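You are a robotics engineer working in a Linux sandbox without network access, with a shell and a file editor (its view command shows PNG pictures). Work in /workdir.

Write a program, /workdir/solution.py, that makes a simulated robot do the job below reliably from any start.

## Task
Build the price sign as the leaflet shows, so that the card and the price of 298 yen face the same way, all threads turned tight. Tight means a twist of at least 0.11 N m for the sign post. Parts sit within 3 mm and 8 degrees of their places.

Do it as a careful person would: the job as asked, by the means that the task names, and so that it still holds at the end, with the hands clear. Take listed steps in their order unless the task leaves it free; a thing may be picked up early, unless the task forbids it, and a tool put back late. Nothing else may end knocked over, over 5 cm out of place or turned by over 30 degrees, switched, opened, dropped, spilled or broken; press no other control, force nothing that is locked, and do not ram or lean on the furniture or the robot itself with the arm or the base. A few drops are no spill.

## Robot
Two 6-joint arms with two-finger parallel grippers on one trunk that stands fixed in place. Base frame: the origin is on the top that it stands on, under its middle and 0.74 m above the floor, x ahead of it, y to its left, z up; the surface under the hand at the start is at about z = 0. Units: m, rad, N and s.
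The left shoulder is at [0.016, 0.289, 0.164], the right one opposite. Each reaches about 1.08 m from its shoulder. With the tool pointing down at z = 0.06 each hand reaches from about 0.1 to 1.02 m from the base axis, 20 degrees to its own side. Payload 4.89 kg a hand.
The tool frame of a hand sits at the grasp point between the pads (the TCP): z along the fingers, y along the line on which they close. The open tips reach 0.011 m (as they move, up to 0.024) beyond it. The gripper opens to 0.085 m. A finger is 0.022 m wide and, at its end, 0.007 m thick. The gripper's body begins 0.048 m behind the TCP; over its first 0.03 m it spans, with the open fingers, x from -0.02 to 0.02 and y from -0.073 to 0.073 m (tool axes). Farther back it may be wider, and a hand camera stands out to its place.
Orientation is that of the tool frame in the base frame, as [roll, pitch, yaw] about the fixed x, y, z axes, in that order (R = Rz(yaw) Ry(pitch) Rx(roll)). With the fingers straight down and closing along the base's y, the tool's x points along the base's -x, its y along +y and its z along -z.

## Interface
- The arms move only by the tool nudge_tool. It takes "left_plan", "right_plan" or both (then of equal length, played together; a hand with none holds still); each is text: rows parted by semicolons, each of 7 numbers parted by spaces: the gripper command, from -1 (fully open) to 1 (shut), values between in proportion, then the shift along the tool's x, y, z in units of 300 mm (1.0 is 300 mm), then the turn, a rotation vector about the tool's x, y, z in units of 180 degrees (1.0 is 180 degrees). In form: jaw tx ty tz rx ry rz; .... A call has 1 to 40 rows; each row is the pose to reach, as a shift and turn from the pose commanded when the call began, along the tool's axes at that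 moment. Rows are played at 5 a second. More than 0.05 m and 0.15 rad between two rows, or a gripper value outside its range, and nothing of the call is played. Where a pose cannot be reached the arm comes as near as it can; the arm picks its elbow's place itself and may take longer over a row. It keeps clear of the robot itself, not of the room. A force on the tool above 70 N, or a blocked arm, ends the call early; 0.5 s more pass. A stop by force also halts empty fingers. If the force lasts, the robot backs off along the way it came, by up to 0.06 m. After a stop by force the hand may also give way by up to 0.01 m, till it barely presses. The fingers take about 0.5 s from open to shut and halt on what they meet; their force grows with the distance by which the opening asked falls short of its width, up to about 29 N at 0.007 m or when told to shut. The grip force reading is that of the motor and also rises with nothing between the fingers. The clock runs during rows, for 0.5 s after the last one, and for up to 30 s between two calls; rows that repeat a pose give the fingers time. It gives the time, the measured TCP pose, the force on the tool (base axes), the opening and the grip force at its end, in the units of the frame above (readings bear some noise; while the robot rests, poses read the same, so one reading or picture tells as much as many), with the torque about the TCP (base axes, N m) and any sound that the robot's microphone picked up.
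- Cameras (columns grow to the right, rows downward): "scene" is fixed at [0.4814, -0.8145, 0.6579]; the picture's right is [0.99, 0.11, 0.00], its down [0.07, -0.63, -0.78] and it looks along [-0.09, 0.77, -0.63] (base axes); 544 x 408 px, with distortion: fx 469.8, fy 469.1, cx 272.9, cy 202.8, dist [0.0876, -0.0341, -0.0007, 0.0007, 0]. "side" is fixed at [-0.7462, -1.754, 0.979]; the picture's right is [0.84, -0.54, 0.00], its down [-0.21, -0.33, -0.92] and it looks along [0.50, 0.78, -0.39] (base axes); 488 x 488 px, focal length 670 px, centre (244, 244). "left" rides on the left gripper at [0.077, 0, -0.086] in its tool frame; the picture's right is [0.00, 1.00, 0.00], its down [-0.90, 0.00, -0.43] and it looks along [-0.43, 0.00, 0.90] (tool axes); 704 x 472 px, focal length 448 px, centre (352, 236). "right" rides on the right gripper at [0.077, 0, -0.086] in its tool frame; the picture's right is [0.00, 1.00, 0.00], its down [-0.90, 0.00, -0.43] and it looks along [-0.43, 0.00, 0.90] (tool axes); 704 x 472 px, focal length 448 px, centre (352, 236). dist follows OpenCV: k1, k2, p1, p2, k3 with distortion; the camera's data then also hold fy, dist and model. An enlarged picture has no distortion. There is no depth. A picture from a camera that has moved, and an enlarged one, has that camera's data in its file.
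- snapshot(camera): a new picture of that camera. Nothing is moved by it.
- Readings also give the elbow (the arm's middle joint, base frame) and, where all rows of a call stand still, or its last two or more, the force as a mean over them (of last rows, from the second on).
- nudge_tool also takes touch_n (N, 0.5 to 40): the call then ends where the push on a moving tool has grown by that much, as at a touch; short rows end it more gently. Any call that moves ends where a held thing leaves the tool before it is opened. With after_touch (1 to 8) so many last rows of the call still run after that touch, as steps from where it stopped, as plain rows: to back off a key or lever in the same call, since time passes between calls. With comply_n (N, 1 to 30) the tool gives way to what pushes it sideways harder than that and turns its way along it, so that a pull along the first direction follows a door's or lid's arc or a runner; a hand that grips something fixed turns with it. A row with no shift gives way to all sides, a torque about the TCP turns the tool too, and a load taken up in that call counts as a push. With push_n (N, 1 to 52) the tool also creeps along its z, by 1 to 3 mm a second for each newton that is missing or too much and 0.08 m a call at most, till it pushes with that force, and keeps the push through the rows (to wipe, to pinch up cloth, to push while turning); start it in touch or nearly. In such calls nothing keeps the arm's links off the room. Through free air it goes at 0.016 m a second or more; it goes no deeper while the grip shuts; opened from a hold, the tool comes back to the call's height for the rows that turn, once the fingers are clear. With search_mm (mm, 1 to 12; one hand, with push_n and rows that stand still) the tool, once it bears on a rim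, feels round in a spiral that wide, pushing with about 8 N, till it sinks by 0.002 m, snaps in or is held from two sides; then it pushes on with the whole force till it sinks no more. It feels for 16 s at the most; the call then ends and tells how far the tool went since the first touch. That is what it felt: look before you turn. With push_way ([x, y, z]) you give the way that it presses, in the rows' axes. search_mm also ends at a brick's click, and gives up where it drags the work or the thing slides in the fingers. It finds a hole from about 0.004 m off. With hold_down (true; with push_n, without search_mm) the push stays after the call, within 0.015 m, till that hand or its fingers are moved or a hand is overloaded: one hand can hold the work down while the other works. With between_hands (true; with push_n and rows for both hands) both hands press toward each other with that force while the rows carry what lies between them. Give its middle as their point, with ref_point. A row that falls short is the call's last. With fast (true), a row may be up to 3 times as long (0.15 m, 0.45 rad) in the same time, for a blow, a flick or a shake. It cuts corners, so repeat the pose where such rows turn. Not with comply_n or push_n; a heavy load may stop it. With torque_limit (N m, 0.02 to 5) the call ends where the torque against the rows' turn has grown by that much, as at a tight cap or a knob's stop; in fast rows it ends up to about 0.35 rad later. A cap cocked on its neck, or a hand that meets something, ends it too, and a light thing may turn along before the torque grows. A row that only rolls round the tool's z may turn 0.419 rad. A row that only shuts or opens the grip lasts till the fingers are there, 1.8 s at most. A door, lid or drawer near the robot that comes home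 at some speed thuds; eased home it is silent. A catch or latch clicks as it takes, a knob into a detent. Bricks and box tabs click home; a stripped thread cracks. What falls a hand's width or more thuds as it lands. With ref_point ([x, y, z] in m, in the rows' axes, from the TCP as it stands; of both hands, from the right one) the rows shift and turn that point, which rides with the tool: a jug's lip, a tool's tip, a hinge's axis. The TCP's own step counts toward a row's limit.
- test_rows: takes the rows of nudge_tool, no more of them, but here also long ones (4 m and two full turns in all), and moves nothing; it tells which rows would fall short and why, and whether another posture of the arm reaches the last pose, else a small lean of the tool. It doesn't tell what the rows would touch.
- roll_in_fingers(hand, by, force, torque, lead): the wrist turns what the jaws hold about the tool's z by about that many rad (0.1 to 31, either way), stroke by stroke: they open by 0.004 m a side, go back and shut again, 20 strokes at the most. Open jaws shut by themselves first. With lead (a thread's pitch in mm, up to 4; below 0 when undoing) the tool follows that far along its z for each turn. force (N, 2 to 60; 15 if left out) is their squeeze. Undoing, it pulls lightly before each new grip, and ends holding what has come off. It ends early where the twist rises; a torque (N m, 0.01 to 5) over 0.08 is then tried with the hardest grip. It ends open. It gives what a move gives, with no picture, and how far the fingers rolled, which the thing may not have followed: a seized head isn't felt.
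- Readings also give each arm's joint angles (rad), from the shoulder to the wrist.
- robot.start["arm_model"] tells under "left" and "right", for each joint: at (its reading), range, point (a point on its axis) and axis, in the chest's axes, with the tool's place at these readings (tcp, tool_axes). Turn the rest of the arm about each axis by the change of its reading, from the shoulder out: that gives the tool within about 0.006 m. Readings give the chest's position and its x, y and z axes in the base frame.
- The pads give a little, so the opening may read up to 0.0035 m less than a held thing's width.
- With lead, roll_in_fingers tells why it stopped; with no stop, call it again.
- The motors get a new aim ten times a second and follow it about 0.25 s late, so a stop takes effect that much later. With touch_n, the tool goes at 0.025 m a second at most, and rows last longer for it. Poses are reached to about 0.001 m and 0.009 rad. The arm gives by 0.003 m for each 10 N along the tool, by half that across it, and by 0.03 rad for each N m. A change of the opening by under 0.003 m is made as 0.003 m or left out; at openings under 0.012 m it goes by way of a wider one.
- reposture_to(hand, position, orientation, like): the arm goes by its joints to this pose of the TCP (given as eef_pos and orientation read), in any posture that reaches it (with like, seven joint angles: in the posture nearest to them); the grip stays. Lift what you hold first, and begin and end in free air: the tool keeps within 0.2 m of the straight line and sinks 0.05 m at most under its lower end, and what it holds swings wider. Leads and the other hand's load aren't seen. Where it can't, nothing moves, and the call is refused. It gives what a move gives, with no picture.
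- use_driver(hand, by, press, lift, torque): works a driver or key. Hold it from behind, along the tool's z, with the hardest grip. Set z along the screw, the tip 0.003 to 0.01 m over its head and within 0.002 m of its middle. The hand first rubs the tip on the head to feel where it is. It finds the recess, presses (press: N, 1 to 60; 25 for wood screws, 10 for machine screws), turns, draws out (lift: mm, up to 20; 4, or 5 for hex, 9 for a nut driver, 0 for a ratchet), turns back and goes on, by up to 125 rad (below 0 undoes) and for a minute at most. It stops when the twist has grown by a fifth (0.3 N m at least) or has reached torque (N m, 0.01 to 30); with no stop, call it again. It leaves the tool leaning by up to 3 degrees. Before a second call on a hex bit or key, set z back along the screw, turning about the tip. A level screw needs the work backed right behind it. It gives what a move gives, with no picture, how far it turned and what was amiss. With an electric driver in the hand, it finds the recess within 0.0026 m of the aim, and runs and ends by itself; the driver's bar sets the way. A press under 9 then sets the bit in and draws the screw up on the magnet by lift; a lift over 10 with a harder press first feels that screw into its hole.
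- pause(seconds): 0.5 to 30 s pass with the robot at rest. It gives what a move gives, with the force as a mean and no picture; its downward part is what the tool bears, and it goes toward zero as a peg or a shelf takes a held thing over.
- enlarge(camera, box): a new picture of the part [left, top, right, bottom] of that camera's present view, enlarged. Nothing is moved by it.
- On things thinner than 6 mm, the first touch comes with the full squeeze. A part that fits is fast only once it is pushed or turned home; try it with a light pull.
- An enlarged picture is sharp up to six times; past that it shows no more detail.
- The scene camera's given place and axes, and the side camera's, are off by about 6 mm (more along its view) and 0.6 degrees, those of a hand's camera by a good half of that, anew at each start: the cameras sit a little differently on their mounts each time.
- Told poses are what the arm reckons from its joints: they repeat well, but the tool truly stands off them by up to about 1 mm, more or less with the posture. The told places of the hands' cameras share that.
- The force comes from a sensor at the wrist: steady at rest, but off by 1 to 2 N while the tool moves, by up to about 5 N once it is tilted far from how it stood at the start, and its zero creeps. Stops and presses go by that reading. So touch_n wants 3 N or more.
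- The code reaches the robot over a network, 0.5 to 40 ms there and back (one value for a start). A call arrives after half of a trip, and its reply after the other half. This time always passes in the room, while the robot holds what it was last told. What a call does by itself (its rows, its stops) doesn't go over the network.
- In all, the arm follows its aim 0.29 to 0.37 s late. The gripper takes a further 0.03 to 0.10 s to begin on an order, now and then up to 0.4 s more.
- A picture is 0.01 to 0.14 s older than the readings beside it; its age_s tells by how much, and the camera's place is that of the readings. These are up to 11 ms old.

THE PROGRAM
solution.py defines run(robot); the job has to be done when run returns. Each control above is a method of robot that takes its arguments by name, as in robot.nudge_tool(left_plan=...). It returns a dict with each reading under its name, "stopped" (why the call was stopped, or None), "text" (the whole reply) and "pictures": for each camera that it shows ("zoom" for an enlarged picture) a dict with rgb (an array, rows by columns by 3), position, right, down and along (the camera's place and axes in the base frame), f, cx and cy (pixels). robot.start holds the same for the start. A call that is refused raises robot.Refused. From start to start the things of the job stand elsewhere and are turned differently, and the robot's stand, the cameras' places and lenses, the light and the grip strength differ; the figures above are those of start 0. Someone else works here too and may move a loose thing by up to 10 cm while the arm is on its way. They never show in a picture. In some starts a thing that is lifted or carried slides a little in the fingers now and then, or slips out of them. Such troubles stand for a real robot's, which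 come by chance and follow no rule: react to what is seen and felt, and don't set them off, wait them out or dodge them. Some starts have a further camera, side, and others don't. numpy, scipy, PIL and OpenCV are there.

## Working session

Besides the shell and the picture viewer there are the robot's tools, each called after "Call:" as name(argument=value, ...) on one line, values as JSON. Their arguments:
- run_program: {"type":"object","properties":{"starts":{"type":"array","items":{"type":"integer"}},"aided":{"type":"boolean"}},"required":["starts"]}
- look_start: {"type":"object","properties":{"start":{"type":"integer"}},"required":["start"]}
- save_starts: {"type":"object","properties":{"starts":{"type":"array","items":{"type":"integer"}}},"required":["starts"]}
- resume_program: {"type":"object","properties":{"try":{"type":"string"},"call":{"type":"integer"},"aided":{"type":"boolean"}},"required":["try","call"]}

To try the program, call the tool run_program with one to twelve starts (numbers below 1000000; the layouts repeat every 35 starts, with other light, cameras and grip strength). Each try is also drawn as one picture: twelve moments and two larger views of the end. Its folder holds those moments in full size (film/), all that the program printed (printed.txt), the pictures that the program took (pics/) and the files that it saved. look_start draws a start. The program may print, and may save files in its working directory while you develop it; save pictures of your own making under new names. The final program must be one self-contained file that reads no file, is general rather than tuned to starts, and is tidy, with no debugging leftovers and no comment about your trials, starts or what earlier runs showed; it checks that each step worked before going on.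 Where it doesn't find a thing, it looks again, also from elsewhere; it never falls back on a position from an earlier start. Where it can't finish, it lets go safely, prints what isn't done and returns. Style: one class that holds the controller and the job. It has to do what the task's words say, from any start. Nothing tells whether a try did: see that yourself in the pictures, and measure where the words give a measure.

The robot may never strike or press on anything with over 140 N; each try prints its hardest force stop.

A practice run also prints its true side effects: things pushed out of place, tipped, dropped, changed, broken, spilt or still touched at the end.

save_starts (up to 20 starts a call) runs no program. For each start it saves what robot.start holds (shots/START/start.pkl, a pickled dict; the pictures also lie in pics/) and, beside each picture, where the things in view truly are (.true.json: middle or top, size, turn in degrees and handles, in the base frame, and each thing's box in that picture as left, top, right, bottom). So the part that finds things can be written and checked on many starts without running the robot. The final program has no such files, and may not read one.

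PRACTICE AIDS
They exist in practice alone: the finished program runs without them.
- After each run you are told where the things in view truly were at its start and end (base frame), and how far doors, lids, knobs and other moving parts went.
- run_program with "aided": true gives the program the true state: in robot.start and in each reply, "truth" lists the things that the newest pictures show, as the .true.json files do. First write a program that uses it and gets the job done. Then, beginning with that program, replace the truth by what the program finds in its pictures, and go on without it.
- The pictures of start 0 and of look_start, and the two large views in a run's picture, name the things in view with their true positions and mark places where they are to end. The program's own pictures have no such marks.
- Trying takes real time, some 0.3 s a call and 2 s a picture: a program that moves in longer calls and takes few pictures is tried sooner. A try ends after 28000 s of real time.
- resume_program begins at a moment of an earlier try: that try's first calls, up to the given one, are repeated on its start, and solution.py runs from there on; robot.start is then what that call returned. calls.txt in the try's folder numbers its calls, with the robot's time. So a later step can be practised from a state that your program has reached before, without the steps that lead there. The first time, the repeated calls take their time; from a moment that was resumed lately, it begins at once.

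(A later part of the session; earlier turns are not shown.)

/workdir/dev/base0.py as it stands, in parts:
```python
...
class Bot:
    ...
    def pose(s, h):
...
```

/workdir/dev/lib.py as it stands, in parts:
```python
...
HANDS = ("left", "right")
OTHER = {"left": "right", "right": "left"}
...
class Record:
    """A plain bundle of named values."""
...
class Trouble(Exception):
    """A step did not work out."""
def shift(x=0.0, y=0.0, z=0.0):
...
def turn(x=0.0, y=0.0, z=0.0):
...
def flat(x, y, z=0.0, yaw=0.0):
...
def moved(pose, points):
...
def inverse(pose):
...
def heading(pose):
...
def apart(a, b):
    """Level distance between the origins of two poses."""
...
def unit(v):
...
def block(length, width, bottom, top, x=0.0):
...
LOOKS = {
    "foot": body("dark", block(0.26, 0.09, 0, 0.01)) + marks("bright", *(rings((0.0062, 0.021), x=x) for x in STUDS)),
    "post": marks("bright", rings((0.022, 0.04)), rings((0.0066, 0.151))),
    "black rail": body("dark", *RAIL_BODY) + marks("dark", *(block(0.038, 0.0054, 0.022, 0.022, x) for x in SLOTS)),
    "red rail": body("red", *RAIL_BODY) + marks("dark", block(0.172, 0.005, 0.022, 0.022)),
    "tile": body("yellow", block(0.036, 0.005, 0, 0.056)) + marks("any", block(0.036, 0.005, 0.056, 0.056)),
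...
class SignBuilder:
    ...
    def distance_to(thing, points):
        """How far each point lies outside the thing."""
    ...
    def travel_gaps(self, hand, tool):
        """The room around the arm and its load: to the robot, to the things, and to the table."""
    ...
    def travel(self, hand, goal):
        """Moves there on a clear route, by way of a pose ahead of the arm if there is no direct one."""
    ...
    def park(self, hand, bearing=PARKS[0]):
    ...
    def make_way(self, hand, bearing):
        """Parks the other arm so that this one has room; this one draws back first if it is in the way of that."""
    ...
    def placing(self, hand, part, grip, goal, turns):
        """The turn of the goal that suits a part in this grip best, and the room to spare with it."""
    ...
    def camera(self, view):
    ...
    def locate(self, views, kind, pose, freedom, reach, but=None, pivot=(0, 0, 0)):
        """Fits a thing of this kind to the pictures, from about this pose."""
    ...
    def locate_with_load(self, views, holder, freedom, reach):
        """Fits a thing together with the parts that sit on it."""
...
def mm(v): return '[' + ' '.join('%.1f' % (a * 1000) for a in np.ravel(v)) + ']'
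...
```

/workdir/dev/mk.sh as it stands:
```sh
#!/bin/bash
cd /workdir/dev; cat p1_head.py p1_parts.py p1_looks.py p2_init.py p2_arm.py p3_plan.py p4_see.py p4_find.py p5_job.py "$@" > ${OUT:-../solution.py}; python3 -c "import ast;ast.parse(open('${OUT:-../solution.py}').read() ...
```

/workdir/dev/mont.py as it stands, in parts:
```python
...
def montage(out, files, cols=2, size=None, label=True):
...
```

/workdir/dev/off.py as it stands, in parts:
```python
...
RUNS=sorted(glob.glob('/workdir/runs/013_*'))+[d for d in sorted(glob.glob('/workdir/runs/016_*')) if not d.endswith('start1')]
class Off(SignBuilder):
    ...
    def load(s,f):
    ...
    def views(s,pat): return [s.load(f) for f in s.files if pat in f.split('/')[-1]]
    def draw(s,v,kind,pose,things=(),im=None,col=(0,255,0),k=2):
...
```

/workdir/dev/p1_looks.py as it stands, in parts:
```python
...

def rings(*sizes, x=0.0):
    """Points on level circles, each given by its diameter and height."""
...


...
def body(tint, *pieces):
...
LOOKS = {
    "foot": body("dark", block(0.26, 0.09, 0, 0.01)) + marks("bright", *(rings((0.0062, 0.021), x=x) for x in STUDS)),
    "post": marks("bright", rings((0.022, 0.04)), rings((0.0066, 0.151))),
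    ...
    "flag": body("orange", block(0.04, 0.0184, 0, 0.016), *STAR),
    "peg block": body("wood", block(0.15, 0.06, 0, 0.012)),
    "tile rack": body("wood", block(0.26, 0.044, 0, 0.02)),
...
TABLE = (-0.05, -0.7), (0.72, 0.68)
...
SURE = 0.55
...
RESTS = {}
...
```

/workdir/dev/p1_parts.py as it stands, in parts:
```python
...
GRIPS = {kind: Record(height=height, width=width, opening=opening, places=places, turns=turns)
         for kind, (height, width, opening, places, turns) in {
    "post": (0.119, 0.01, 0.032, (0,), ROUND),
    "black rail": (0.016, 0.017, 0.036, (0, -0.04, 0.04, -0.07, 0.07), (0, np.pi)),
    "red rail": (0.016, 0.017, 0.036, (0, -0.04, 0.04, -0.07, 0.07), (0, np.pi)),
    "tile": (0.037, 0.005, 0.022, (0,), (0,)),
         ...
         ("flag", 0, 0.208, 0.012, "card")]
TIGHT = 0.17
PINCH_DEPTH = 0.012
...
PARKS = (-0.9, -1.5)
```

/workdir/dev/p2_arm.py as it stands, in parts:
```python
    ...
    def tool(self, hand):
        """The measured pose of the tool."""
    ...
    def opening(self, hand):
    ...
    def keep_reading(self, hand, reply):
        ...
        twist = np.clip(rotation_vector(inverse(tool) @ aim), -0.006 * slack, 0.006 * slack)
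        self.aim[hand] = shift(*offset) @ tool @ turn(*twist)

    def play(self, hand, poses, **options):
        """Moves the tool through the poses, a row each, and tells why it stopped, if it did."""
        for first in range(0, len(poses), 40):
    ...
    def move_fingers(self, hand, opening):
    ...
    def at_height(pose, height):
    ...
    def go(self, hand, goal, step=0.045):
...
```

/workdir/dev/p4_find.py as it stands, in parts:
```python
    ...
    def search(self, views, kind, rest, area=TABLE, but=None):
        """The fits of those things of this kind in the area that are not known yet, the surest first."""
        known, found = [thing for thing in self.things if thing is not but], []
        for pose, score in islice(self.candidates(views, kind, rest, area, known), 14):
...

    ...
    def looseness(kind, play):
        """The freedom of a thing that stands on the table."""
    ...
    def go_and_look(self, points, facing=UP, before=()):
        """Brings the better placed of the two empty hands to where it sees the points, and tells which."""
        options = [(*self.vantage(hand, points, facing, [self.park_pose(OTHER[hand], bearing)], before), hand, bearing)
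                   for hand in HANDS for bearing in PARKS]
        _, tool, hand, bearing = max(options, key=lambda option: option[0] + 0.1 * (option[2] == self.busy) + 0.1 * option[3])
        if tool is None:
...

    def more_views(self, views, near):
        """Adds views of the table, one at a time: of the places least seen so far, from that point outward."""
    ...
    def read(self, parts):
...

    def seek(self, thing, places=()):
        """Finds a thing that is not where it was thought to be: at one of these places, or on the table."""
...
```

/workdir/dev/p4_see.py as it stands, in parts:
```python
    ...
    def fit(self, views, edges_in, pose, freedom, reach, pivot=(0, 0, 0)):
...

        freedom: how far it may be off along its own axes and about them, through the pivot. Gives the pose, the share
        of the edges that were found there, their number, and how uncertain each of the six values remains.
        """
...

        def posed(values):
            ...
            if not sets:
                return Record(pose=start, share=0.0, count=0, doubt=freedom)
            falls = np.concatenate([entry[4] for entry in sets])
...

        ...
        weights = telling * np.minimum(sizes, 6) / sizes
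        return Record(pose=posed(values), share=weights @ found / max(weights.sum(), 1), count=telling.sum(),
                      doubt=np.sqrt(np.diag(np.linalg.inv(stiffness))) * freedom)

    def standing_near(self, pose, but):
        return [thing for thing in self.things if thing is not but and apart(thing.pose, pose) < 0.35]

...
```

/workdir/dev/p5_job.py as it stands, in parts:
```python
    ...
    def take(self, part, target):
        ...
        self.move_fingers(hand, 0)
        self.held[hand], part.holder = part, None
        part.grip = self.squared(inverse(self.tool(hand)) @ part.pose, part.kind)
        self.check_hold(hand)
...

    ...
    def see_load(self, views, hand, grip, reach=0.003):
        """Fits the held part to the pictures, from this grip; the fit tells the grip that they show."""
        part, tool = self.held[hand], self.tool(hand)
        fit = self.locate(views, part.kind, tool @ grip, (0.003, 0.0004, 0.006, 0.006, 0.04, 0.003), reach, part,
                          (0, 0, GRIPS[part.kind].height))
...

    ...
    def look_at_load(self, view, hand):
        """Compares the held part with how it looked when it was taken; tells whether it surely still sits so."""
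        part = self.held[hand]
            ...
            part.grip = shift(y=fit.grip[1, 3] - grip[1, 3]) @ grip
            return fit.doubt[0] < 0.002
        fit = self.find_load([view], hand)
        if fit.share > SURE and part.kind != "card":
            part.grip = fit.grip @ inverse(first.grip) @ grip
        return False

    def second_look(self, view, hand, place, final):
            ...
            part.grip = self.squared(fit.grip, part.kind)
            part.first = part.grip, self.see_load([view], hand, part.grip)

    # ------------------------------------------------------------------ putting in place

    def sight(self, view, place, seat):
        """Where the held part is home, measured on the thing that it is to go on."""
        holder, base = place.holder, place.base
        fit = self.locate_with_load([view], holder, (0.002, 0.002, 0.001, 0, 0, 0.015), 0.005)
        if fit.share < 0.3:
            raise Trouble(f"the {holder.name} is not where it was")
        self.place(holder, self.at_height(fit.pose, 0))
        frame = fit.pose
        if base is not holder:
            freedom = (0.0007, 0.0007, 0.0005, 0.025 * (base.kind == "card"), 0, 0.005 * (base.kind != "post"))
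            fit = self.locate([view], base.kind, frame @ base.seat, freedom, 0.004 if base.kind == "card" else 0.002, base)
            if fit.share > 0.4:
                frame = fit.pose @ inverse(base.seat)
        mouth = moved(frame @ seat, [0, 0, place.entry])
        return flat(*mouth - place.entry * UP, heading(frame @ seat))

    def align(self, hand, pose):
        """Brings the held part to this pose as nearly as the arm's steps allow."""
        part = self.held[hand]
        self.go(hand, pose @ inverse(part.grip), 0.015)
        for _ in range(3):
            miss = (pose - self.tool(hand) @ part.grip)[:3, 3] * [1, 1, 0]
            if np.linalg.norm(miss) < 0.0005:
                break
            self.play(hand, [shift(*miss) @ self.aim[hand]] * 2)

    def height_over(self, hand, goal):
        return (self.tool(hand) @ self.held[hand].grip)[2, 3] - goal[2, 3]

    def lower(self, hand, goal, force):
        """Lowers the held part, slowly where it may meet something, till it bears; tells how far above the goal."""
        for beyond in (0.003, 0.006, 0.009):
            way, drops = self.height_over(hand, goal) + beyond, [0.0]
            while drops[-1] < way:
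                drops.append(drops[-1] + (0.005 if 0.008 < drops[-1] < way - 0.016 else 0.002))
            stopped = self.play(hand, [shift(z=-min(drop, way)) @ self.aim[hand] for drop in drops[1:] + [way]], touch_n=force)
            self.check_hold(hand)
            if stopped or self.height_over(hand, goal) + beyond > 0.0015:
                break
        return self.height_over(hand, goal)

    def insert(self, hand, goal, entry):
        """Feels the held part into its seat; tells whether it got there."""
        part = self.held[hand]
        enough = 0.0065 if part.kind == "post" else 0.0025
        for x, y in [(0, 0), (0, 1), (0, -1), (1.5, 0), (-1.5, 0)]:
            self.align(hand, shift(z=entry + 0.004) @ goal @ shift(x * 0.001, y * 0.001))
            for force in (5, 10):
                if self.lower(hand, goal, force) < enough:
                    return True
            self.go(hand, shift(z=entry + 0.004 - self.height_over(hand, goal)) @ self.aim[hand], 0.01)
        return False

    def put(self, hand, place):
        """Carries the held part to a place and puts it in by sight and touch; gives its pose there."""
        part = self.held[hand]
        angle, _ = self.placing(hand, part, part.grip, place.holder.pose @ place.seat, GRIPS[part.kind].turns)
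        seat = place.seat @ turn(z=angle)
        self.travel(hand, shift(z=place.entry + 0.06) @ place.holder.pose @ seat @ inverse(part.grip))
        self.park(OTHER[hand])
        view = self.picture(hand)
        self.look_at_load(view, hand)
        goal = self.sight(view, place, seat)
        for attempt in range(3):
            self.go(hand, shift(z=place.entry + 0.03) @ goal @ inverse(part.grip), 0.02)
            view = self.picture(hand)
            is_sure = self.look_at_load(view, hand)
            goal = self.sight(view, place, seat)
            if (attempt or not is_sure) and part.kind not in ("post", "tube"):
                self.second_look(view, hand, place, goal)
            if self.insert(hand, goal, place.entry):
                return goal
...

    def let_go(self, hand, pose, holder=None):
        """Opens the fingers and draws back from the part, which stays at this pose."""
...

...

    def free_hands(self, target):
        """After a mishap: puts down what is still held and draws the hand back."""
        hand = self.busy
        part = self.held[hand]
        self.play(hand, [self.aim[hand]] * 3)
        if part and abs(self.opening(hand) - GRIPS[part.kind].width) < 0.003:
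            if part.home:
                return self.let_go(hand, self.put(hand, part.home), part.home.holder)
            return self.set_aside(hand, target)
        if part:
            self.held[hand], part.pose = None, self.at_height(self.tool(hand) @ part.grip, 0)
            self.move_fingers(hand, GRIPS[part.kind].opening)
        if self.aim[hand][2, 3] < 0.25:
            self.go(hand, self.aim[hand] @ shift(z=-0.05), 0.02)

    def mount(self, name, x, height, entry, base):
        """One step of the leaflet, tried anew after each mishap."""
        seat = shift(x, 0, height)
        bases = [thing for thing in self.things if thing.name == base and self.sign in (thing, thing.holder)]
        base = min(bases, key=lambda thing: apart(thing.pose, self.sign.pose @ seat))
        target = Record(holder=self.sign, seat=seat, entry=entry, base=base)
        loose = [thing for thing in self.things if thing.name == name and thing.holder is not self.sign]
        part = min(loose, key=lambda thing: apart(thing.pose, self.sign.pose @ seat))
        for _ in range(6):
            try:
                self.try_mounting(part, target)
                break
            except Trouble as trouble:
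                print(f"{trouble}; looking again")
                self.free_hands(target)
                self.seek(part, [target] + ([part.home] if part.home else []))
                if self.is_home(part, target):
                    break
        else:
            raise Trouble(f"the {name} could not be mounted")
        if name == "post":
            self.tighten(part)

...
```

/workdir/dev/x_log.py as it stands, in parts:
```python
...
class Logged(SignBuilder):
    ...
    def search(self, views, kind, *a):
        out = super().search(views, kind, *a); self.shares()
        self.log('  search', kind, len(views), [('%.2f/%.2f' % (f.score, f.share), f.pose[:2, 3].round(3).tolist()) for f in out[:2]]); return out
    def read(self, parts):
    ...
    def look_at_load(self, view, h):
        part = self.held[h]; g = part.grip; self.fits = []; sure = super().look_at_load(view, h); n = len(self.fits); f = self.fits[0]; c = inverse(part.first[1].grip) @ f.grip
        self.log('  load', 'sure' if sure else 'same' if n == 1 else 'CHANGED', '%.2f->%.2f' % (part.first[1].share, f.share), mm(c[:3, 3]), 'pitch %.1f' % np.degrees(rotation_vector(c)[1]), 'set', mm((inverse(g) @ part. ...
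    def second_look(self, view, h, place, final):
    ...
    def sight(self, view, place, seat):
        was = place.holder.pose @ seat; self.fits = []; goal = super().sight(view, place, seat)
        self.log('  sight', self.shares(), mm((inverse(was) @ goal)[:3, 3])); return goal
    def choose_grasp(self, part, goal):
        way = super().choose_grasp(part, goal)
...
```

```bash
cd /workdir/dev; OUT=lib.py ./mk.sh x_log.py; cat > t12.py <<'E'
from off import *
class Off2(Off):
    def __init__(s,d): super().__init__(d,cal=False)
    def state(s,f):
        v=s.load(f); p=v.p; s.mounts,s.greys=p['mounts'],p['greys']
        s.things=[Record(**t) for t in p['things']]
        for t in s.things:
            t.holder=next((x for x in s.things if x.name==t.holder),None) if t.holder else None
        s.sign=s.things[0]; return v
if __name__=='__main__':
  ims=[]
  for d in sorted(glob.glob('/workdir/runs/017_*')):
    o=Off2(d)
    for f in o.files:
        if 'post_held' in f or 'after' in f:
            v=o.state(f)
            t=[t for t in v.truth if t.kind=='foot']
            for fz in (0.001,0):
                fit=o.locate_with_load([v],o.sign,(0.002,0.002,fz,0,0,0.015),0.005)
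                print(f[-32:],fz,'%.2f'%fit.share, mm((inverse(t[0].pose)@fit.pose)[:3,3]) if t else None, fit.pose[:3,3]*1000, '%.2f'%np.degrees(heading(fit.pose)))
            if 'v022' in f: ims.append(o.draw(v,'foot',fit.pose,k=2))
  montage('m1.png',ims,1)
E
rm -f m1.png; python3 t12.py
```

```text
ns/017_start0/v021_post_held.pkl 0.001 0.81 [-0.2 0.4 -3.0] [310.39 -39.78  -3.03] -89.92
ns/017_start0/v021_post_held.pkl 0 0.89 [-0.4 0.1 0.0] [310.13 -39.59   0.  ] -89.81
ns/017_start0/v022_post_held.pkl 0.001 0.49 [0.1 0.5 -2.7] [310.53 -40.1   -2.7 ] -90.02
ns/017_start0/v022_post_held.pkl 0 0.54 [-0.0 0.3 0.0] [310.32 -39.96   0.  ] -90.00
s/017_start0/v023_post_after.pkl 0.001 0.82 [-0.4 0.1 -0.7] [310.09 -39.57  -0.67] -90.01
s/017_start0/v023_post_after.pkl 0 0.78 [-0.5 -0.0 0.0] [309.99 -39.55   0.  ] -89.91
ns/017_start0/v027_post_held.pkl 0.001 0.78 [-0.7 0.3 -1.8] [310.33 -39.26  -1.77] -89.87
ns/017_start0/v027_post_held.pkl 0 0.61 [-0.6 0.3 0.0] [310.27 -39.38   0.  ] -89.91
ns/017_start0/v028_post_held.pkl 0.001 0.73 [-1.0 0.3 -1.6] [310.34 -39.02  -1.64] -89.84
ns/017_start0/v028_post_held.pkl 0 0.51 [-0.9 0.3 0.0] [310.29 -39.14   0.  ] -89.89
s/017_start0/v029_post_after.pkl 0.001 0.93 [-0.7 -0.0 -1.4] [310.97 -39.32  -1.45] -89.53
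s/017_start0/v029_post_after.pkl 0 0.84 [-0.5 -0.4 0.0] [310.63 -39.48   0.  ] -89.76
ns/017_start2/v021_post_held.pkl 0.001 0.78 [0.0 0.6 -1.4] [360.61 109.98  -1.44] -89.82
ns/017_start2/v021_post_held.pkl 0 0.84 [0.1 -0.3 0.0] [359.72 109.93   0.  ] -90.03
ns/017_start2/v022_post_held.pkl 0.001 0.52 [-0.3 1.1 -4.1] [361.06 110.35  -4.1 ] -90.09
ns/017_start2/v022_post_held.pkl 0 0.29 [-0.0 0.8 0.0] [360.83 110.     0.  ] -90.03
ns/017_start2/v023_post_held.pkl 0.001 0.62 [0.4 0.8 -4.1] [360.83 111.62  -4.1 ] -89.91
ns/017_start2/v023_post_held.pkl 0 0.41 [0.7 0.7 0.0] [360.69 111.26   0.  ] -89.79
ns/017_start2/v024_post_held.pkl 0.001 0.47 [22.0 0.8 0.2] [360.77 110.     0.25] -90.26
ns/017_start2/v024_post_held.pkl 0 0.46 [22.0 0.8 0.0] [360.8  109.99   0.  ] -90.26
```

View /workdir/dev/m1.png

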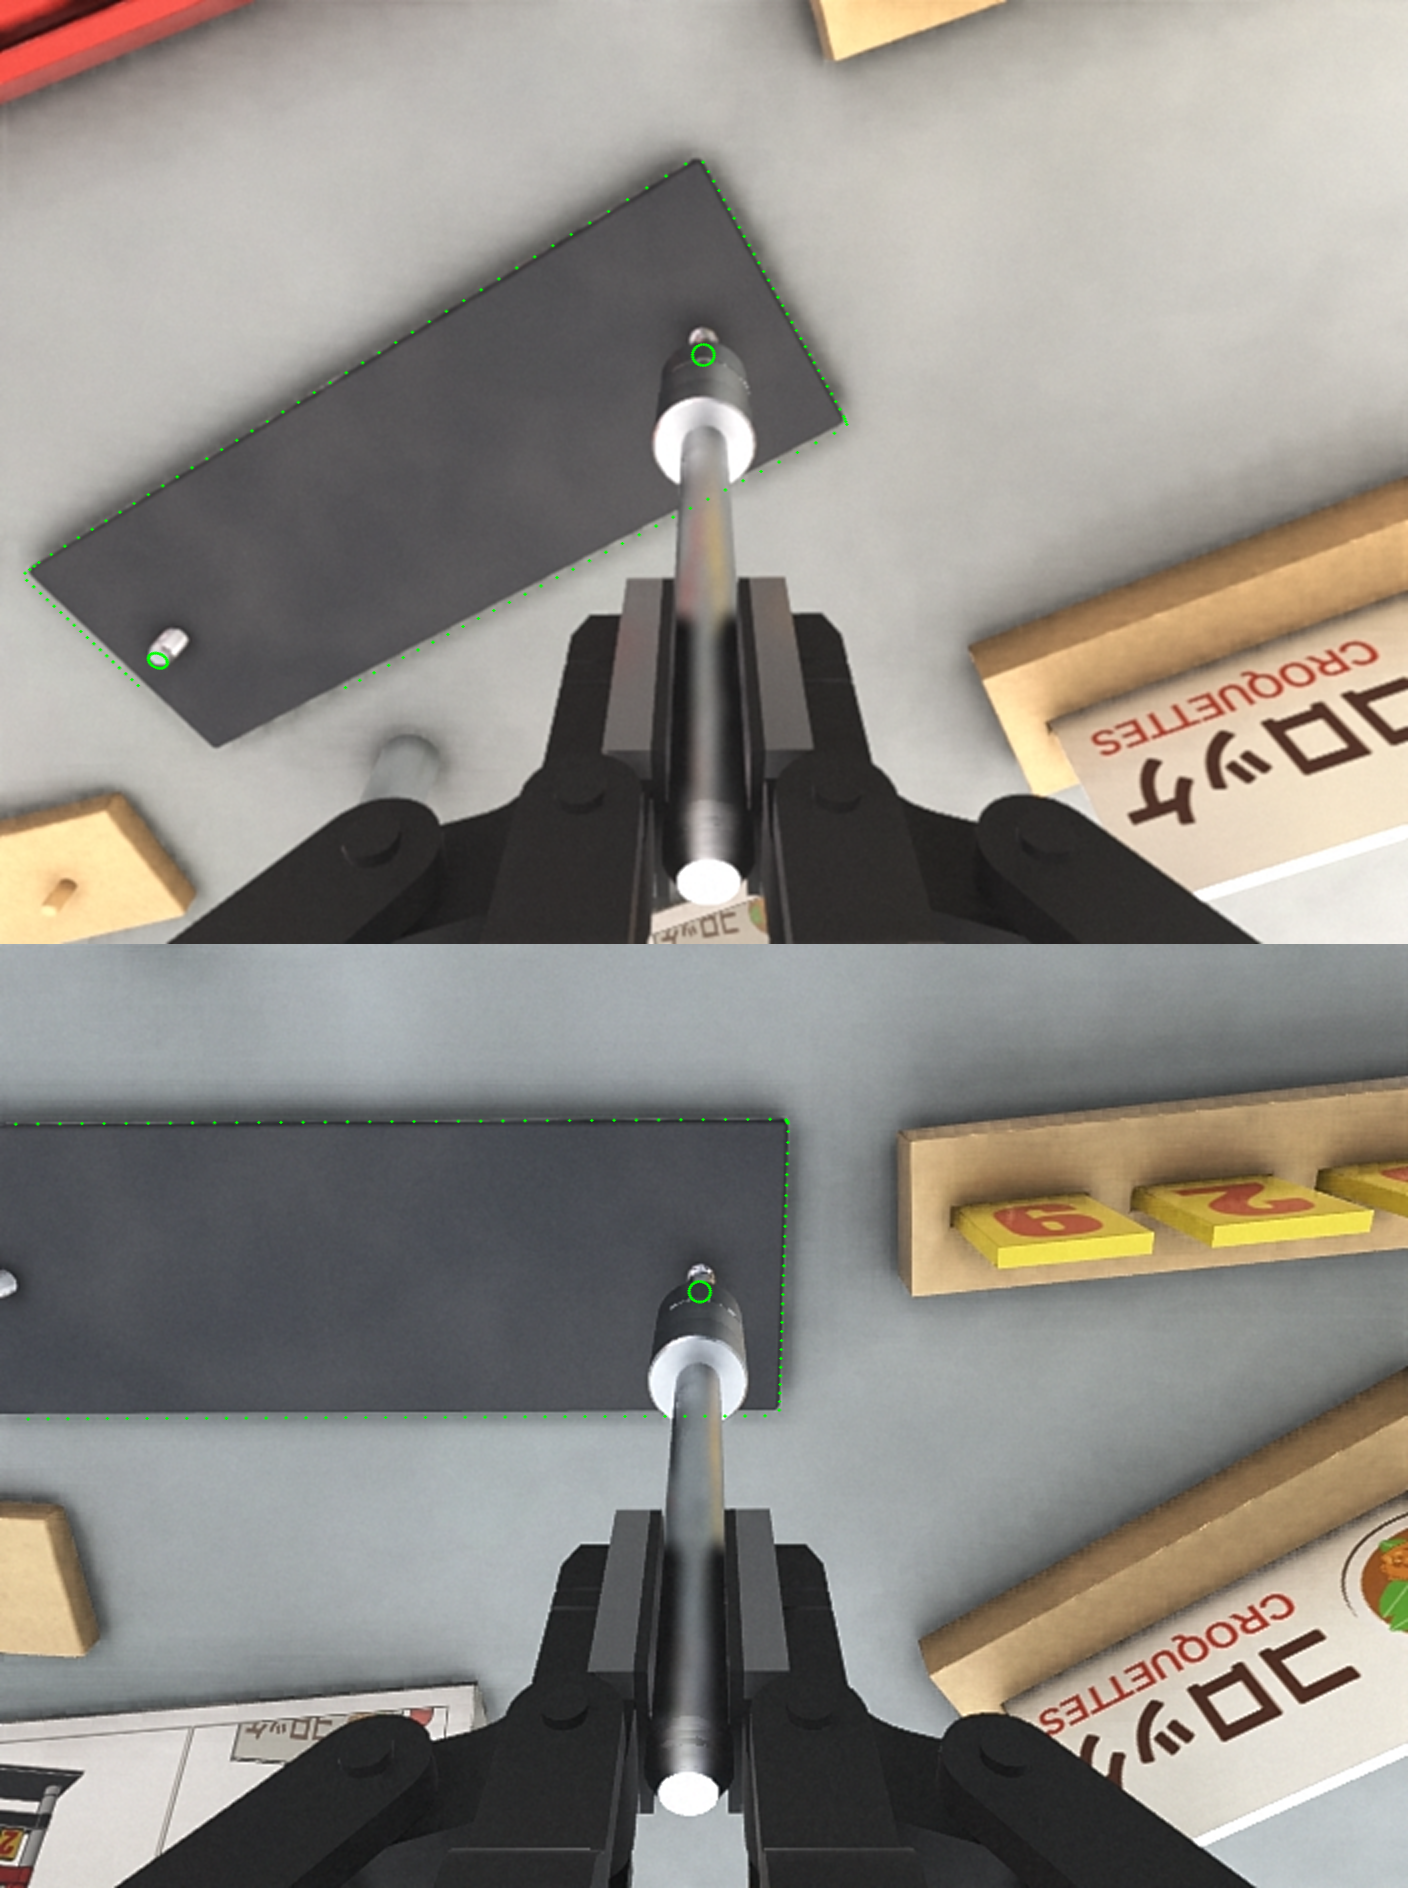

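```bash
cd /workdir/dev; python3 - <<'E'
import pickle
for f in ['017_start2/v023_post_held','017_start2/v024_post_held','017_start2/v025_post_seek']:
    p=pickle.load(open('/workdir/runs/'+f+'.pkl','rb'))
    print([ (t['name'],t['centre'],t['yaw'],t.get('size')) for t in p['truth'] if t['name'] in('sign foot','sign post')])
E
cd ../runs/017_start2; python3 ../../dev/mont.py ../../dev/m2.png 2 v023_post_held.png v024_post_held.png v025_post_seek.png v027_post_look.png
```

```text
[('sign post', [0.361, 0.215, 0.122], 118.0, [0.022, 0.022, 0.151]), ('sign post', [0.465, -0.126, 0.088], 86.0, [0.022, 0.022, 0.151]), ('sign foot', [0.36, 0.112, 0.011], -90.0, [0.26, 0.09, 0.021])]
[('sign post', [0.36, 0.216, 0.119], 116.0, [0.022, 0.022, 0.151]), ('sign post', [0.465, -0.126, 0.088], 86.0, [0.022, 0.022, 0.151]), ('sign foot', [0.36, 0.132, 0.011], -90.0, [0.26, 0.09, 0.021])]
[('sign post', [0.366, 0.214, 0.086], -107.0, [0.022, 0.022, 0.151]), ('sign post', [0.465, -0.126, 0.088], 86.0, [0.022, 0.022, 0.151]), ('sign foot', [0.36, 0.132, 0.011], -90.0, [0.26, 0.09, 0.021])]
```

View /workdir/dev/m2.png

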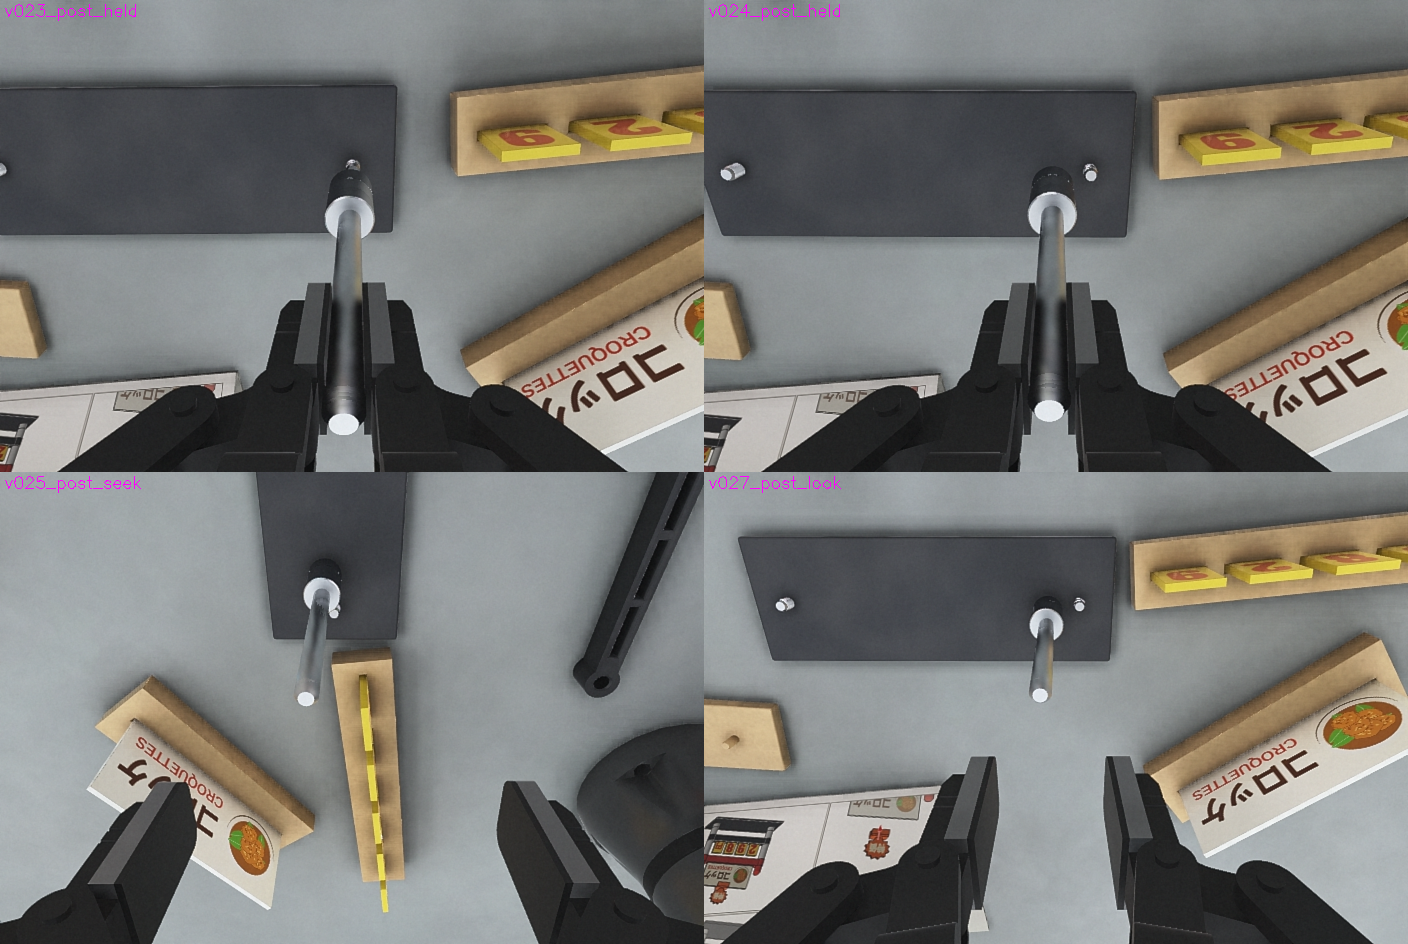

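```bash
cd /workdir/dev; rm -f m1.png; python3 - <<'E'
import cv2,numpy as np
from mont import montage
a=cv2.imread('/workdir/runs/017_start0/v022_post_held.png'); b=cv2.imread('/workdir/runs/017_start2/v022_post_held.png')
def crop(im,x,y,w=60): 
    c=im[y-w//2:y+w//2,x-w//2:x+w//2].astype(float); c=(255*(c/255)**0.7).astype(np.uint8)
    return cv2.resize(c,(420,420),interpolation=cv2.INTER_CUBIC)
montage('m1.png',[crop(a,348,90),crop(a,410,205),crop(a,105,360),crop(a,32,288),crop(b,380,100),crop(b,380,222)],3)
E
```

```text
(no output)
```

View /workdir/dev/m1.png

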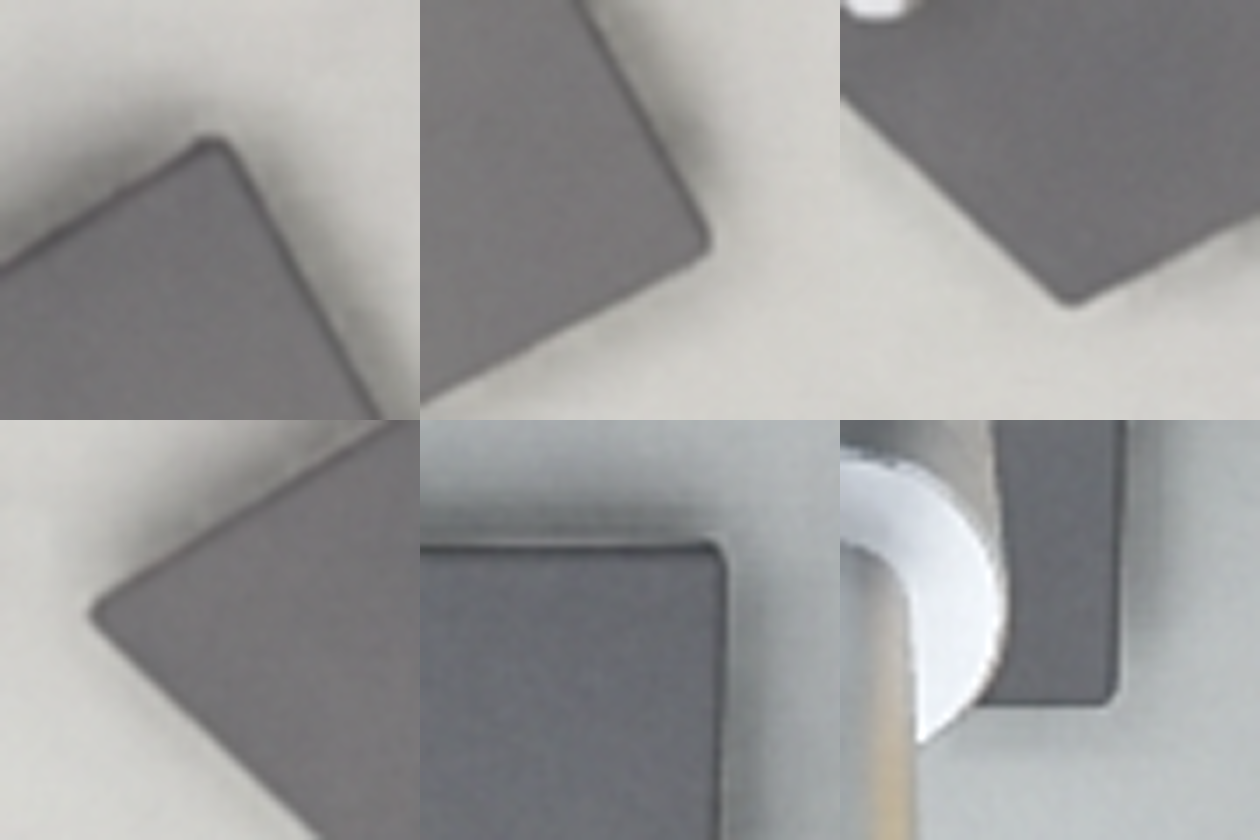

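```bash
cd /workdir/dev; cat > t13.py <<'E'
from off import *
import lib
def rounded(length,width,bottom,top,r,x=0.0):
    a=np.radians([0,30,60,90])
    return np.vstack([block(length-2*r*(1-np.cos(t)),width-2*r*(1-np.cos(t)),bottom+r*(1-np.sin(t)),top-r*(1-np.sin(t)),x) for t in a])
kind=sys.argv[1]; dims={'foot':(0.26,0.09,0,0.01),'tile rack':(0.26,0.044,0,0.02),'card rack':(0.2,0.06,0,0.02),'peg block':(0.15,0.06,0,0.012)}[kind]
data=[]
for d in RUNS[::2]:
    o=Off(d); n=0
    for v in o.views('post'):
        t=[t for t in v.truth if t.kind==kind]
        if t and np.linalg.norm((o.camera(v)-t[0].pose)[:3,3])<0.42 and n<5:
            data.append((o,v,t[0])); n+=1
print(len(data))
for r in (0,0.001,0.0015,0.002,0.0025,0.003):
    LOOKS[kind][0]=(LOOKS[kind][0][0],True,np.unique(rounded(*dims,r),axis=0))
    R=[]
    for o,v,t in data:
        o.things=[x for x in v.truth if x is not t]
        f=o.locate([v],kind,t.pose,(0.002,0.002,0.01,0,0,0.02),0.004); g=o.locate([v],kind,t.pose,(0.002,0.002,0,0,0,0.02),0.004)
        if f.count>80: R.append(np.r_[f.pose[2,3]*1000,f.share,g.share,(inverse(t.pose)@g.pose)[:2,3]*1000])
    R=np.array(R); print(r,len(R),R.mean(0),R.std(0))
E
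python3 t13.py foot
```

```text
16
0 4 [-3.12  0.99  0.68 -0.7   0.02] [0.05 0.01 0.09 0.47 0.2 ]
0.001 4 [-2.22  1.    0.96 -0.48 -0.02] [0.08 0.   0.01 0.29 0.21]
0.0015 4 [-1.76  1.    0.99 -0.37 -0.06] [0.1  0.   0.02 0.2  0.2 ]
0.002 4 [-1.28  0.99  0.99 -0.26 -0.09] [0.12 0.01 0.01 0.1  0.19]
0.0025 4 [-0.79  0.99  0.99 -0.14 -0.1 ] [0.15 0.01 0.01 0.03 0.19]
0.003 4 [-0.3   0.99  0.98 -0.03 -0.06] [0.16 0.01 0.01 0.1  0.2 ]
```

```bash
cd /workdir/dev; sed -i "s/for v in o.views('post'):/for v in o.views('')[4::3]:/; s/and n<5/and n<6 and not v.p['held']/; s/RUNS\[::2\]/RUNS/; s/for r in (0,0.001,0.0015,0.002,0.0025,0.003)/for r in (0,0.001,0.002,0.003,0.004)/; s/f.count>80/f.count>60 and f.share>0.7/" t13.py; (python3 t13.py foot; python3 t13.py 'peg block') > a.txt & (python3 t13.py 'tile rack'; python3 t13.py 'card rack') > b.txt; wait; cat a.txt b.txt
```

```text
39
0 18 [-3.54  0.97  0.69 -0.4  -0.22] [1.44 0.06 0.1  0.8  0.86]
0.001 17 [-2.61  0.97  0.83 -0.25 -0.06] [1.17 0.04 0.12 0.54 0.69]
0.002 17 [-1.67  0.97  0.9  -0.17 -0.03] [0.86 0.04 0.09 0.37 0.58]
0.003 17 [-0.51  0.98  0.96 -0.13 -0.01] [0.76 0.03 0.05 0.36 0.46]
0.004 17 [ 0.66  0.97  0.95 -0.05  0.01] [0.88 0.05 0.1  0.43 0.49]
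55
0 26 [-1.98  0.88  0.83 -0.22  0.18] [2.2  0.1  0.13 0.69 0.72]
0.001 26 [-0.27  0.9   0.91 -0.17  0.13] [1.49 0.08 0.07 0.66 0.63]
0.002 26 [ 0.69  0.93  0.94 -0.02  0.29] [1.41 0.06 0.06 0.67 0.52]
0.003 26 [2.11 0.94 0.82 0.15 0.23] [1.39 0.07 0.12 0.76 0.62]
0.004 24 [3.64 0.95 0.78 0.28 0.13] [1.74 0.03 0.11 0.95 0.64]
47
0 12 [ 1.56  0.92  0.87  0.55 -0.48] [2.63 0.07 0.05 0.79 0.74]
0.001 12 [ 2.41  0.91  0.82  0.59 -0.58] [2.74 0.07 0.08 0.67 0.65]
0.002 12 [ 3.27  0.91  0.78  0.62 -0.61] [2.84 0.07 0.1  0.68 0.69]
0.003 12 [ 4.14  0.91  0.72  0.69 -0.53] [2.95 0.08 0.13 0.88 0.81]
0.004 12 [ 4.99  0.91  0.65  0.76 -0.56] [3.04 0.08 0.12 1.18 0.87]
8
0 4 [2.68 0.98 0.9  0.42 0.01] [1.85 0.01 0.07 0.71 0.35]
0.001 3 [3.99 0.97 0.77 0.01 0.08] [2.06 0.01 0.08 0.45 0.53]
0.002 3 [ 4.99  0.97  0.73 -0.14  0.13] [2.07 0.01 0.05 0.74 0.65]
0.003 4 [ 5.68  0.98  0.69 -0.37 -0.35] [1.88 0.02 0.06 1.05 0.68]
0.004 4 [ 6.68  0.98  0.66 -0.64 -0.88] [1.89 0.01 0.03 1.49 0.12]
```

```bash
cd /workdir/dev; python3 - <<'E'
import re
def sub(f,a,b,n=1):
    s=open(f).read(); assert s.count(a)>=1,(f,a); open(f,'w').write(s.replace(a,b) if n==0 else s.replace(a,b,n))
sub('p1_looks.py','''def rings(''','''def rounded(length, width, height, radius):
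    """A block with all its edges rounded."""
    insets = radius * (1 - np.cos(np.radians([0, 45, 90])))
    return np.vstack([block(length - 2 * a, width - 2 * a, b, height - b) for a, b in zip(insets, insets[::-1])])


def rings(''')
sub('p1_looks.py','body("dark", block(0.26, 0.09, 0, 0.01))','body("dark", rounded(0.26, 0.09, 0.01, 0.003))')
sub('p1_looks.py','body("wood", block(0.15, 0.06, 0, 0.012))','body("wood", rounded(0.15, 0.06, 0.012, 0.0015))')
sub('p2_arm.py','''        self.aim[hand] = shift(*offset) @ tool @ turn(*twist)
''','''        self.aim[hand] = shift(*offset) @ tool @ turn(*twist)
        if self.held[hand]:
            self.held[hand].pose = tool @ self.held[hand].grip
''')
sub('p4_see.py','''of the edges that were found there, their number, and how uncertain each of the six values remains.''',
'''of the edges that were found there, that of the first piece's worst side, their number, and how uncertain each
        of the six values remains.''')
sub('p4_see.py','return Record(pose=start, share=0.0, count=0, doubt=freedom)','return Record(pose=start, share=0.0, worst=0.0, count=0, doubt=freedom)')
sub('p4_see.py','''        return Record(pose=posed(values), share=weights @ found / max(weights.sum(), 1), count=telling.sum(),
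''','''        worst = min((found[sides == side].mean() for side in range(4) if (sides == side).sum() > 9), default=1.0)
        return Record(pose=posed(values), share=weights @ found / max(weights.sum(), 1), worst=worst, count=telling.sum(),
''')
sub('p4_find.py','''known, found = [thing for thing in self.things if thing is not but], []''','''known, found = [thing for thing in self.things if but is None or but not in (thing, thing.holder)], []''')
sub('p4_see.py','''return [thing for thing in self.things if thing is not but and apart(thing.pose, pose) < 0.35]''','''return [thing for thing in self.things if thing is not but and apart(thing.pose, pose) < 0.4]''')
sub('p4_find.py','''"""Brings the better placed of the two empty hands to where it sees the points, and tells which."""''','''"""Brings the better placed of the empty hands to where it sees the points, and tells which."""''')
sub('p4_find.py','for hand in HANDS for bearing in PARKS]\n        _, tool','for hand in HANDS for bearing in PARKS if not self.held[hand]]\n        _, tool')
s=open('p4_find.py').read()
i=s.index('    def seek(')
s=s[:i]+'''    def confirm(self, views, holder):
        """Tells whether the pictures show the holder and its load about where they were, and notes just where."""
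        fit = self.locate_with_load(views, holder, self.looseness(holder.kind, 0.002), 0.005)
        if fit.share > 0.5 and fit.worst > 0.3 and fit.doubt[:2].max() < 0.001:
            self.place(holder, fit.pose)
            return True
        return False

    def track(self, views, holder):
        """Tells whether the pictures show the holder, where it was or at a new place."""
        last = holder.pose
        if self.confirm(views, holder):
            return True
        for fit in self.search(views, holder.kind, np.eye(4), (last[:2, 3] - 0.28, last[:2, 3] + 0.28), holder)[:3]:
            self.place(holder, fit.pose @ turn(z=np.pi * (fit.pose[:3, 0] @ last[:3, 0] < 0)))
            if self.confirm(views, holder):
                return True
        self.place(holder, last)
        return False

    def seek_holder(self, holder):
        views = []
        for _ in self.more_views(views, holder.pose[:3, 3].copy()):
            if self.track(views, holder):
                return
        raise Trouble(f"the {holder.name} is nowhere to be seen")

    def seek(self, thing, places=()):
        """Finds a thing that is not where it was thought to be: at one of these places, or on the table."""
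        views, last = [], thing.pose[:3, 3].copy()
        for _ in self.more_views(views, last):
            options = []
            for place in places:
                self.track(views, place.holder)
                options += [(self.locate(views, thing.kind, shift(z=rise) @ place.holder.pose @ place.seat,
                                         (0.001, 0.001, 0.002, 0.02, 0.02, 0.01), 0.004, thing), place.holder)
                            for rise in np.arange(0, place.entry + 0.004, 0.008)]
            for rest, level in product(RESTS.get(thing.kind, [np.eye(4)]), (0, 0.01)):
                options += [(fit, None) for fit in self.search(views, thing.kind, shift(z=level) @ rest, TABLE, thing)[:2]
                            if (self.distance_to(self.sign, fit.pose[None, :3, 3] * [1, 1, 0])[0] <= 0.001) == (level > 0)]
            fit, holder = max(options, key=lambda option: option[0].share * (option[0].count > 25), default=(None, None))
            if fit and fit.count > 25 and fit.share > SURE + 0.15 * (len(views) == 1):
                thing.holder = holder
                return self.place(thing, fit.pose)
        raise Trouble(f"the {thing.name} is nowhere to be seen")
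'''
open('p4_find.py','w').write(s)

s=open('p5_job.py').read()
i=s.index('    def sight('); j=s.index('    def align(')
s=s[:i]+'''    def sight(self, view, place, seat):
        """Where the held part is home, measured on the part that it is to go on."""
        frame, base = place.holder.pose, place.base
        if base is not place.holder:
            freedom = (0.0007, 0.0007, 0, 0.025 * (base.kind == "card"), 0, 0.005 * (base.kind != "post"))
            fit = self.locate([view], base.kind, base.pose, freedom, 0.004 if base.kind == "card" else 0.002, base)
            if fit.share > 0.4:
                frame = fit.pose @ inverse(base.seat)
        mouth = moved(frame @ seat, [0, 0, place.entry])
        return flat(*mouth[:2], seat[2, 3], heading(frame @ seat))

    def lookout(self, hand, place, seat):
        """The tool's pose for a first look at the place: over it, or beside it if the held part would hide it."""
        part = self.held[hand]
        over = shift(z=place.entry + 0.06) @ place.holder.pose @ seat @ inverse(part.grip)
        if part.kind not in RAILS:
            return over
        ahead = unit(over[:3, 0] * [1, 1, 0])
        return max((shift(*0.04 * ahead + side * over[:3, 1]) @ over for side in (0.09, -0.09)),
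                   key=lambda tool: min(self.travel_gaps(hand, tool)[:2]))

    def hover(self, hand, place, seat):
        """Brings the held part close over its place, wherever that is now; gives the last picture and the goal."""
        part = self.held[hand]
        for _ in range(4):
            self.park(OTHER[hand])
            self.travel(hand, self.lookout(hand, place, seat))
            view = self.picture(hand)
            self.look_at_load(view, hand)
            if self.confirm([view], place.holder):
                goal = self.sight(view, place, seat)
                self.go(hand, shift(z=place.entry + 0.03) @ goal @ inverse(part.grip), 0.02)
                if part.kind in RAILS:
                    return view, goal
                view = self.picture(hand)
                self.look_at_load(view, hand)
                if self.confirm([view], place.holder):
                    return view, self.sight(view, place, seat)
            self.seek_holder(place.holder)
            self.make_way(hand, PARKS[0])
        raise Trouble(f"the {place.holder.name} is never where it was seen")

'''+s[j:]
i=s.index('    def insert('); j=s.index('    def let_go(')
s=s[:i]+'''    def insert(self, hand, goal, entry):
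        """Feels the held part into its seat; tells whether it bears there."""
        part = self.held[hand]
        least, most = BEARING.get(part.kind, (-0.004, 0.0025))
        self.align(hand, shift(z=entry + 0.004) @ goal)
        for force in (5, 10):
            height = self.lower(hand, goal, force)
            if height < most:
                break
        if height > most and part.kind not in RAILS:
            self.look_at_load(self.picture(hand), hand)
            height = self.height_over(hand, goal)
        if not least < height < most:
            self.go(hand, shift(z=entry + 0.03 - height) @ self.aim[hand], 0.01)
        return least < height < most

    def put(self, hand, place):
        """Carries the held part to a place and puts it in by sight and touch; gives its pose there."""
        part = self.held[hand]
        angle, _ = self.placing(hand, part, part.grip, place.holder.pose @ place.seat, GRIPS[part.kind].turns)
        seat = place.seat @ turn(z=angle)
        for attempt, (x, y) in enumerate(FEELING):
            view, goal = self.hover(hand, place, seat)
            if part.kind not in ("post", "tube") and (part.unsure or attempt == 1):
                self.second_look(view, hand, place, goal)
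            if self.insert(hand, goal @ shift(x, y), place.entry):
                return goal
        raise Trouble(f"the {part.name} does not go into its place")

'''+s[j:]
s=s.replace('''"""Compares the held part with how it looked when it was taken; tells whether it surely still sits so."""''','''"""Compares the held part with how it looked when it was taken, and notes how it sits now."""''')
s=s.replace('''            return fit.doubt[0] < 0.002
        fit = self.find_load([view], hand)
        if fit.share > SURE and part.kind != "card":
            part.grip = fit.grip @ inverse(first.grip) @ grip
        return False
''','''        else:
            fit, part.unsure = self.find_load([view], hand), True
            if fit.share > SURE and part.kind != "card":
                part.grip = fit.grip @ inverse(first.grip) @ grip
        part.pose = self.tool(hand) @ part.grip
''')
s=s.replace('''        self.held[hand], part.holder = part, None
''','''        self.held[hand], part.holder, part.unsure = part, None, part.kind == "card"
''')
s=s.replace('''            part.first = part.grip, self.see_load([view], hand, part.grip)
''','''            part.first, part.unsure = (part.grip, self.see_load([view], hand, part.grip)), part.kind == "card"
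''')
s=s.replace('''        part, tool = self.held[hand], self.tool(hand)
        fit = self.locate(views, part.kind, tool @ grip,''','''        part, tool = self.held[hand], views[0].tool if views[0].hand == hand else self.tool(hand)
        fit = self.locate(views, part.kind, tool @ grip,''')
i=s.index('    def free_hands('); j=s.index('        if name == "post":')
s=s[:i]+'''    def free_hands(self, target):
        """After a mishap: puts down what is still held and draws the hands back."""
        for hand in HANDS:
            part = self.held[hand]
            if part:
                self.play(hand, [self.aim[hand]] * 3)
                if abs(self.opening(hand) - GRIPS[part.kind].width) < 0.003:
                    if part.home:
                        return self.let_go(hand, self.put(hand, part.home), part.home.holder)
                    return self.set_aside(hand, target)
                self.held[hand], part.pose = None, self.at_height(part.pose, 0)
                self.move_fingers(hand, GRIPS[part.kind].opening)
            if self.aim[hand][2, 3] < 0.25:
                self.go(hand, self.aim[hand] @ shift(z=-0.05), 0.02)

    def mount(self, name, x, height, entry, base):
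        """One step of the leaflet, tried anew after each mishap."""
        seat = shift(x, 0, height)
        bases = [thing for thing in self.things if thing.name == base and self.sign in (thing, thing.holder)]
        base = min(bases, key=lambda thing: apart(thing.pose, self.sign.pose @ seat))
        target = Record(holder=self.sign, seat=seat, entry=entry, base=base)
        loose = [thing for thing in self.things if thing.name == name and thing.holder is not self.sign]
        part = min(loose, key=lambda thing: apart(thing.pose, self.sign.pose @ seat))
        for attempt in range(7):
            try:
                if attempt:
                    self.free_hands(target)
                    self.seek(part, [target] + ([part.home] if part.home else []))
                if not self.is_home(part, target):
                    self.try_mounting(part, target)
                break
            except Trouble as trouble:
                print(f"{trouble}; looking again")
        else:
            raise Trouble(f"the {name} could not be mounted")
'''+s[j:]
open('p5_job.py','w').write(s)
sub('p1_parts.py','TIGHT = 0.17','''RAILS = ("black rail", "red rail")
# How far over its seat a part may first bear (a post meets its thread), and the offsets to try if it does not.
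BEARING = {"post": (0.0018, 0.007), **dict.fromkeys(RAILS, (-0.005, 0.012))}
FEELING = (0, 0), (0, 0), (0, 0.001), (0, -0.001), (0.0015, 0), (-0.0015, 0)
TIGHT = 0.17''')
sub('x_log.py',"sure = super().look_at_load(view, h);","super().look_at_load(view, h); sure = 0;")
sub('x_log.py',"'sure' if sure else 'same' if n == 1","'same' if n == 1")
sub('x_log.py',"    def choose_grasp(","""    def confirm(self, views, holder):
        was = holder.pose; ok = super().confirm(views, holder); f = self.last; self.fits = []
        self.log('  confirm', holder.name, 'ok' if ok else 'NO', '%.2f/%d w%.2f' % (f.share, f.count, f.worst), 'doubt', mm(f.doubt[:2]), mm((inverse(was) @ f.pose)[:2, 3]), self.err(holder.kind, f.pose)); return ok
    def seek_holder(self, holder):
        self.log('SEEKHOLDER', holder.name); self.tagged('holder', super().seek_holder, holder)
    def choose_grasp(""")
sub('x_log.py',"self.log('  sight', self.shares(), mm((inverse(was) @ goal)[:3, 3])); return goal","self.fits and self.log('  sight', self.shares(), mm((inverse(was) @ goal)[:2, 3])); return goal")
sub('x_log.py',"        self.log('  search', kind","        (self.sign or not out or out[0].share < 0.75 - 0.25 * (kind == 'leaflet')) and self.log('  search', kind")
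E
./mk.sh x_log.py
```

```text
(no output)
```

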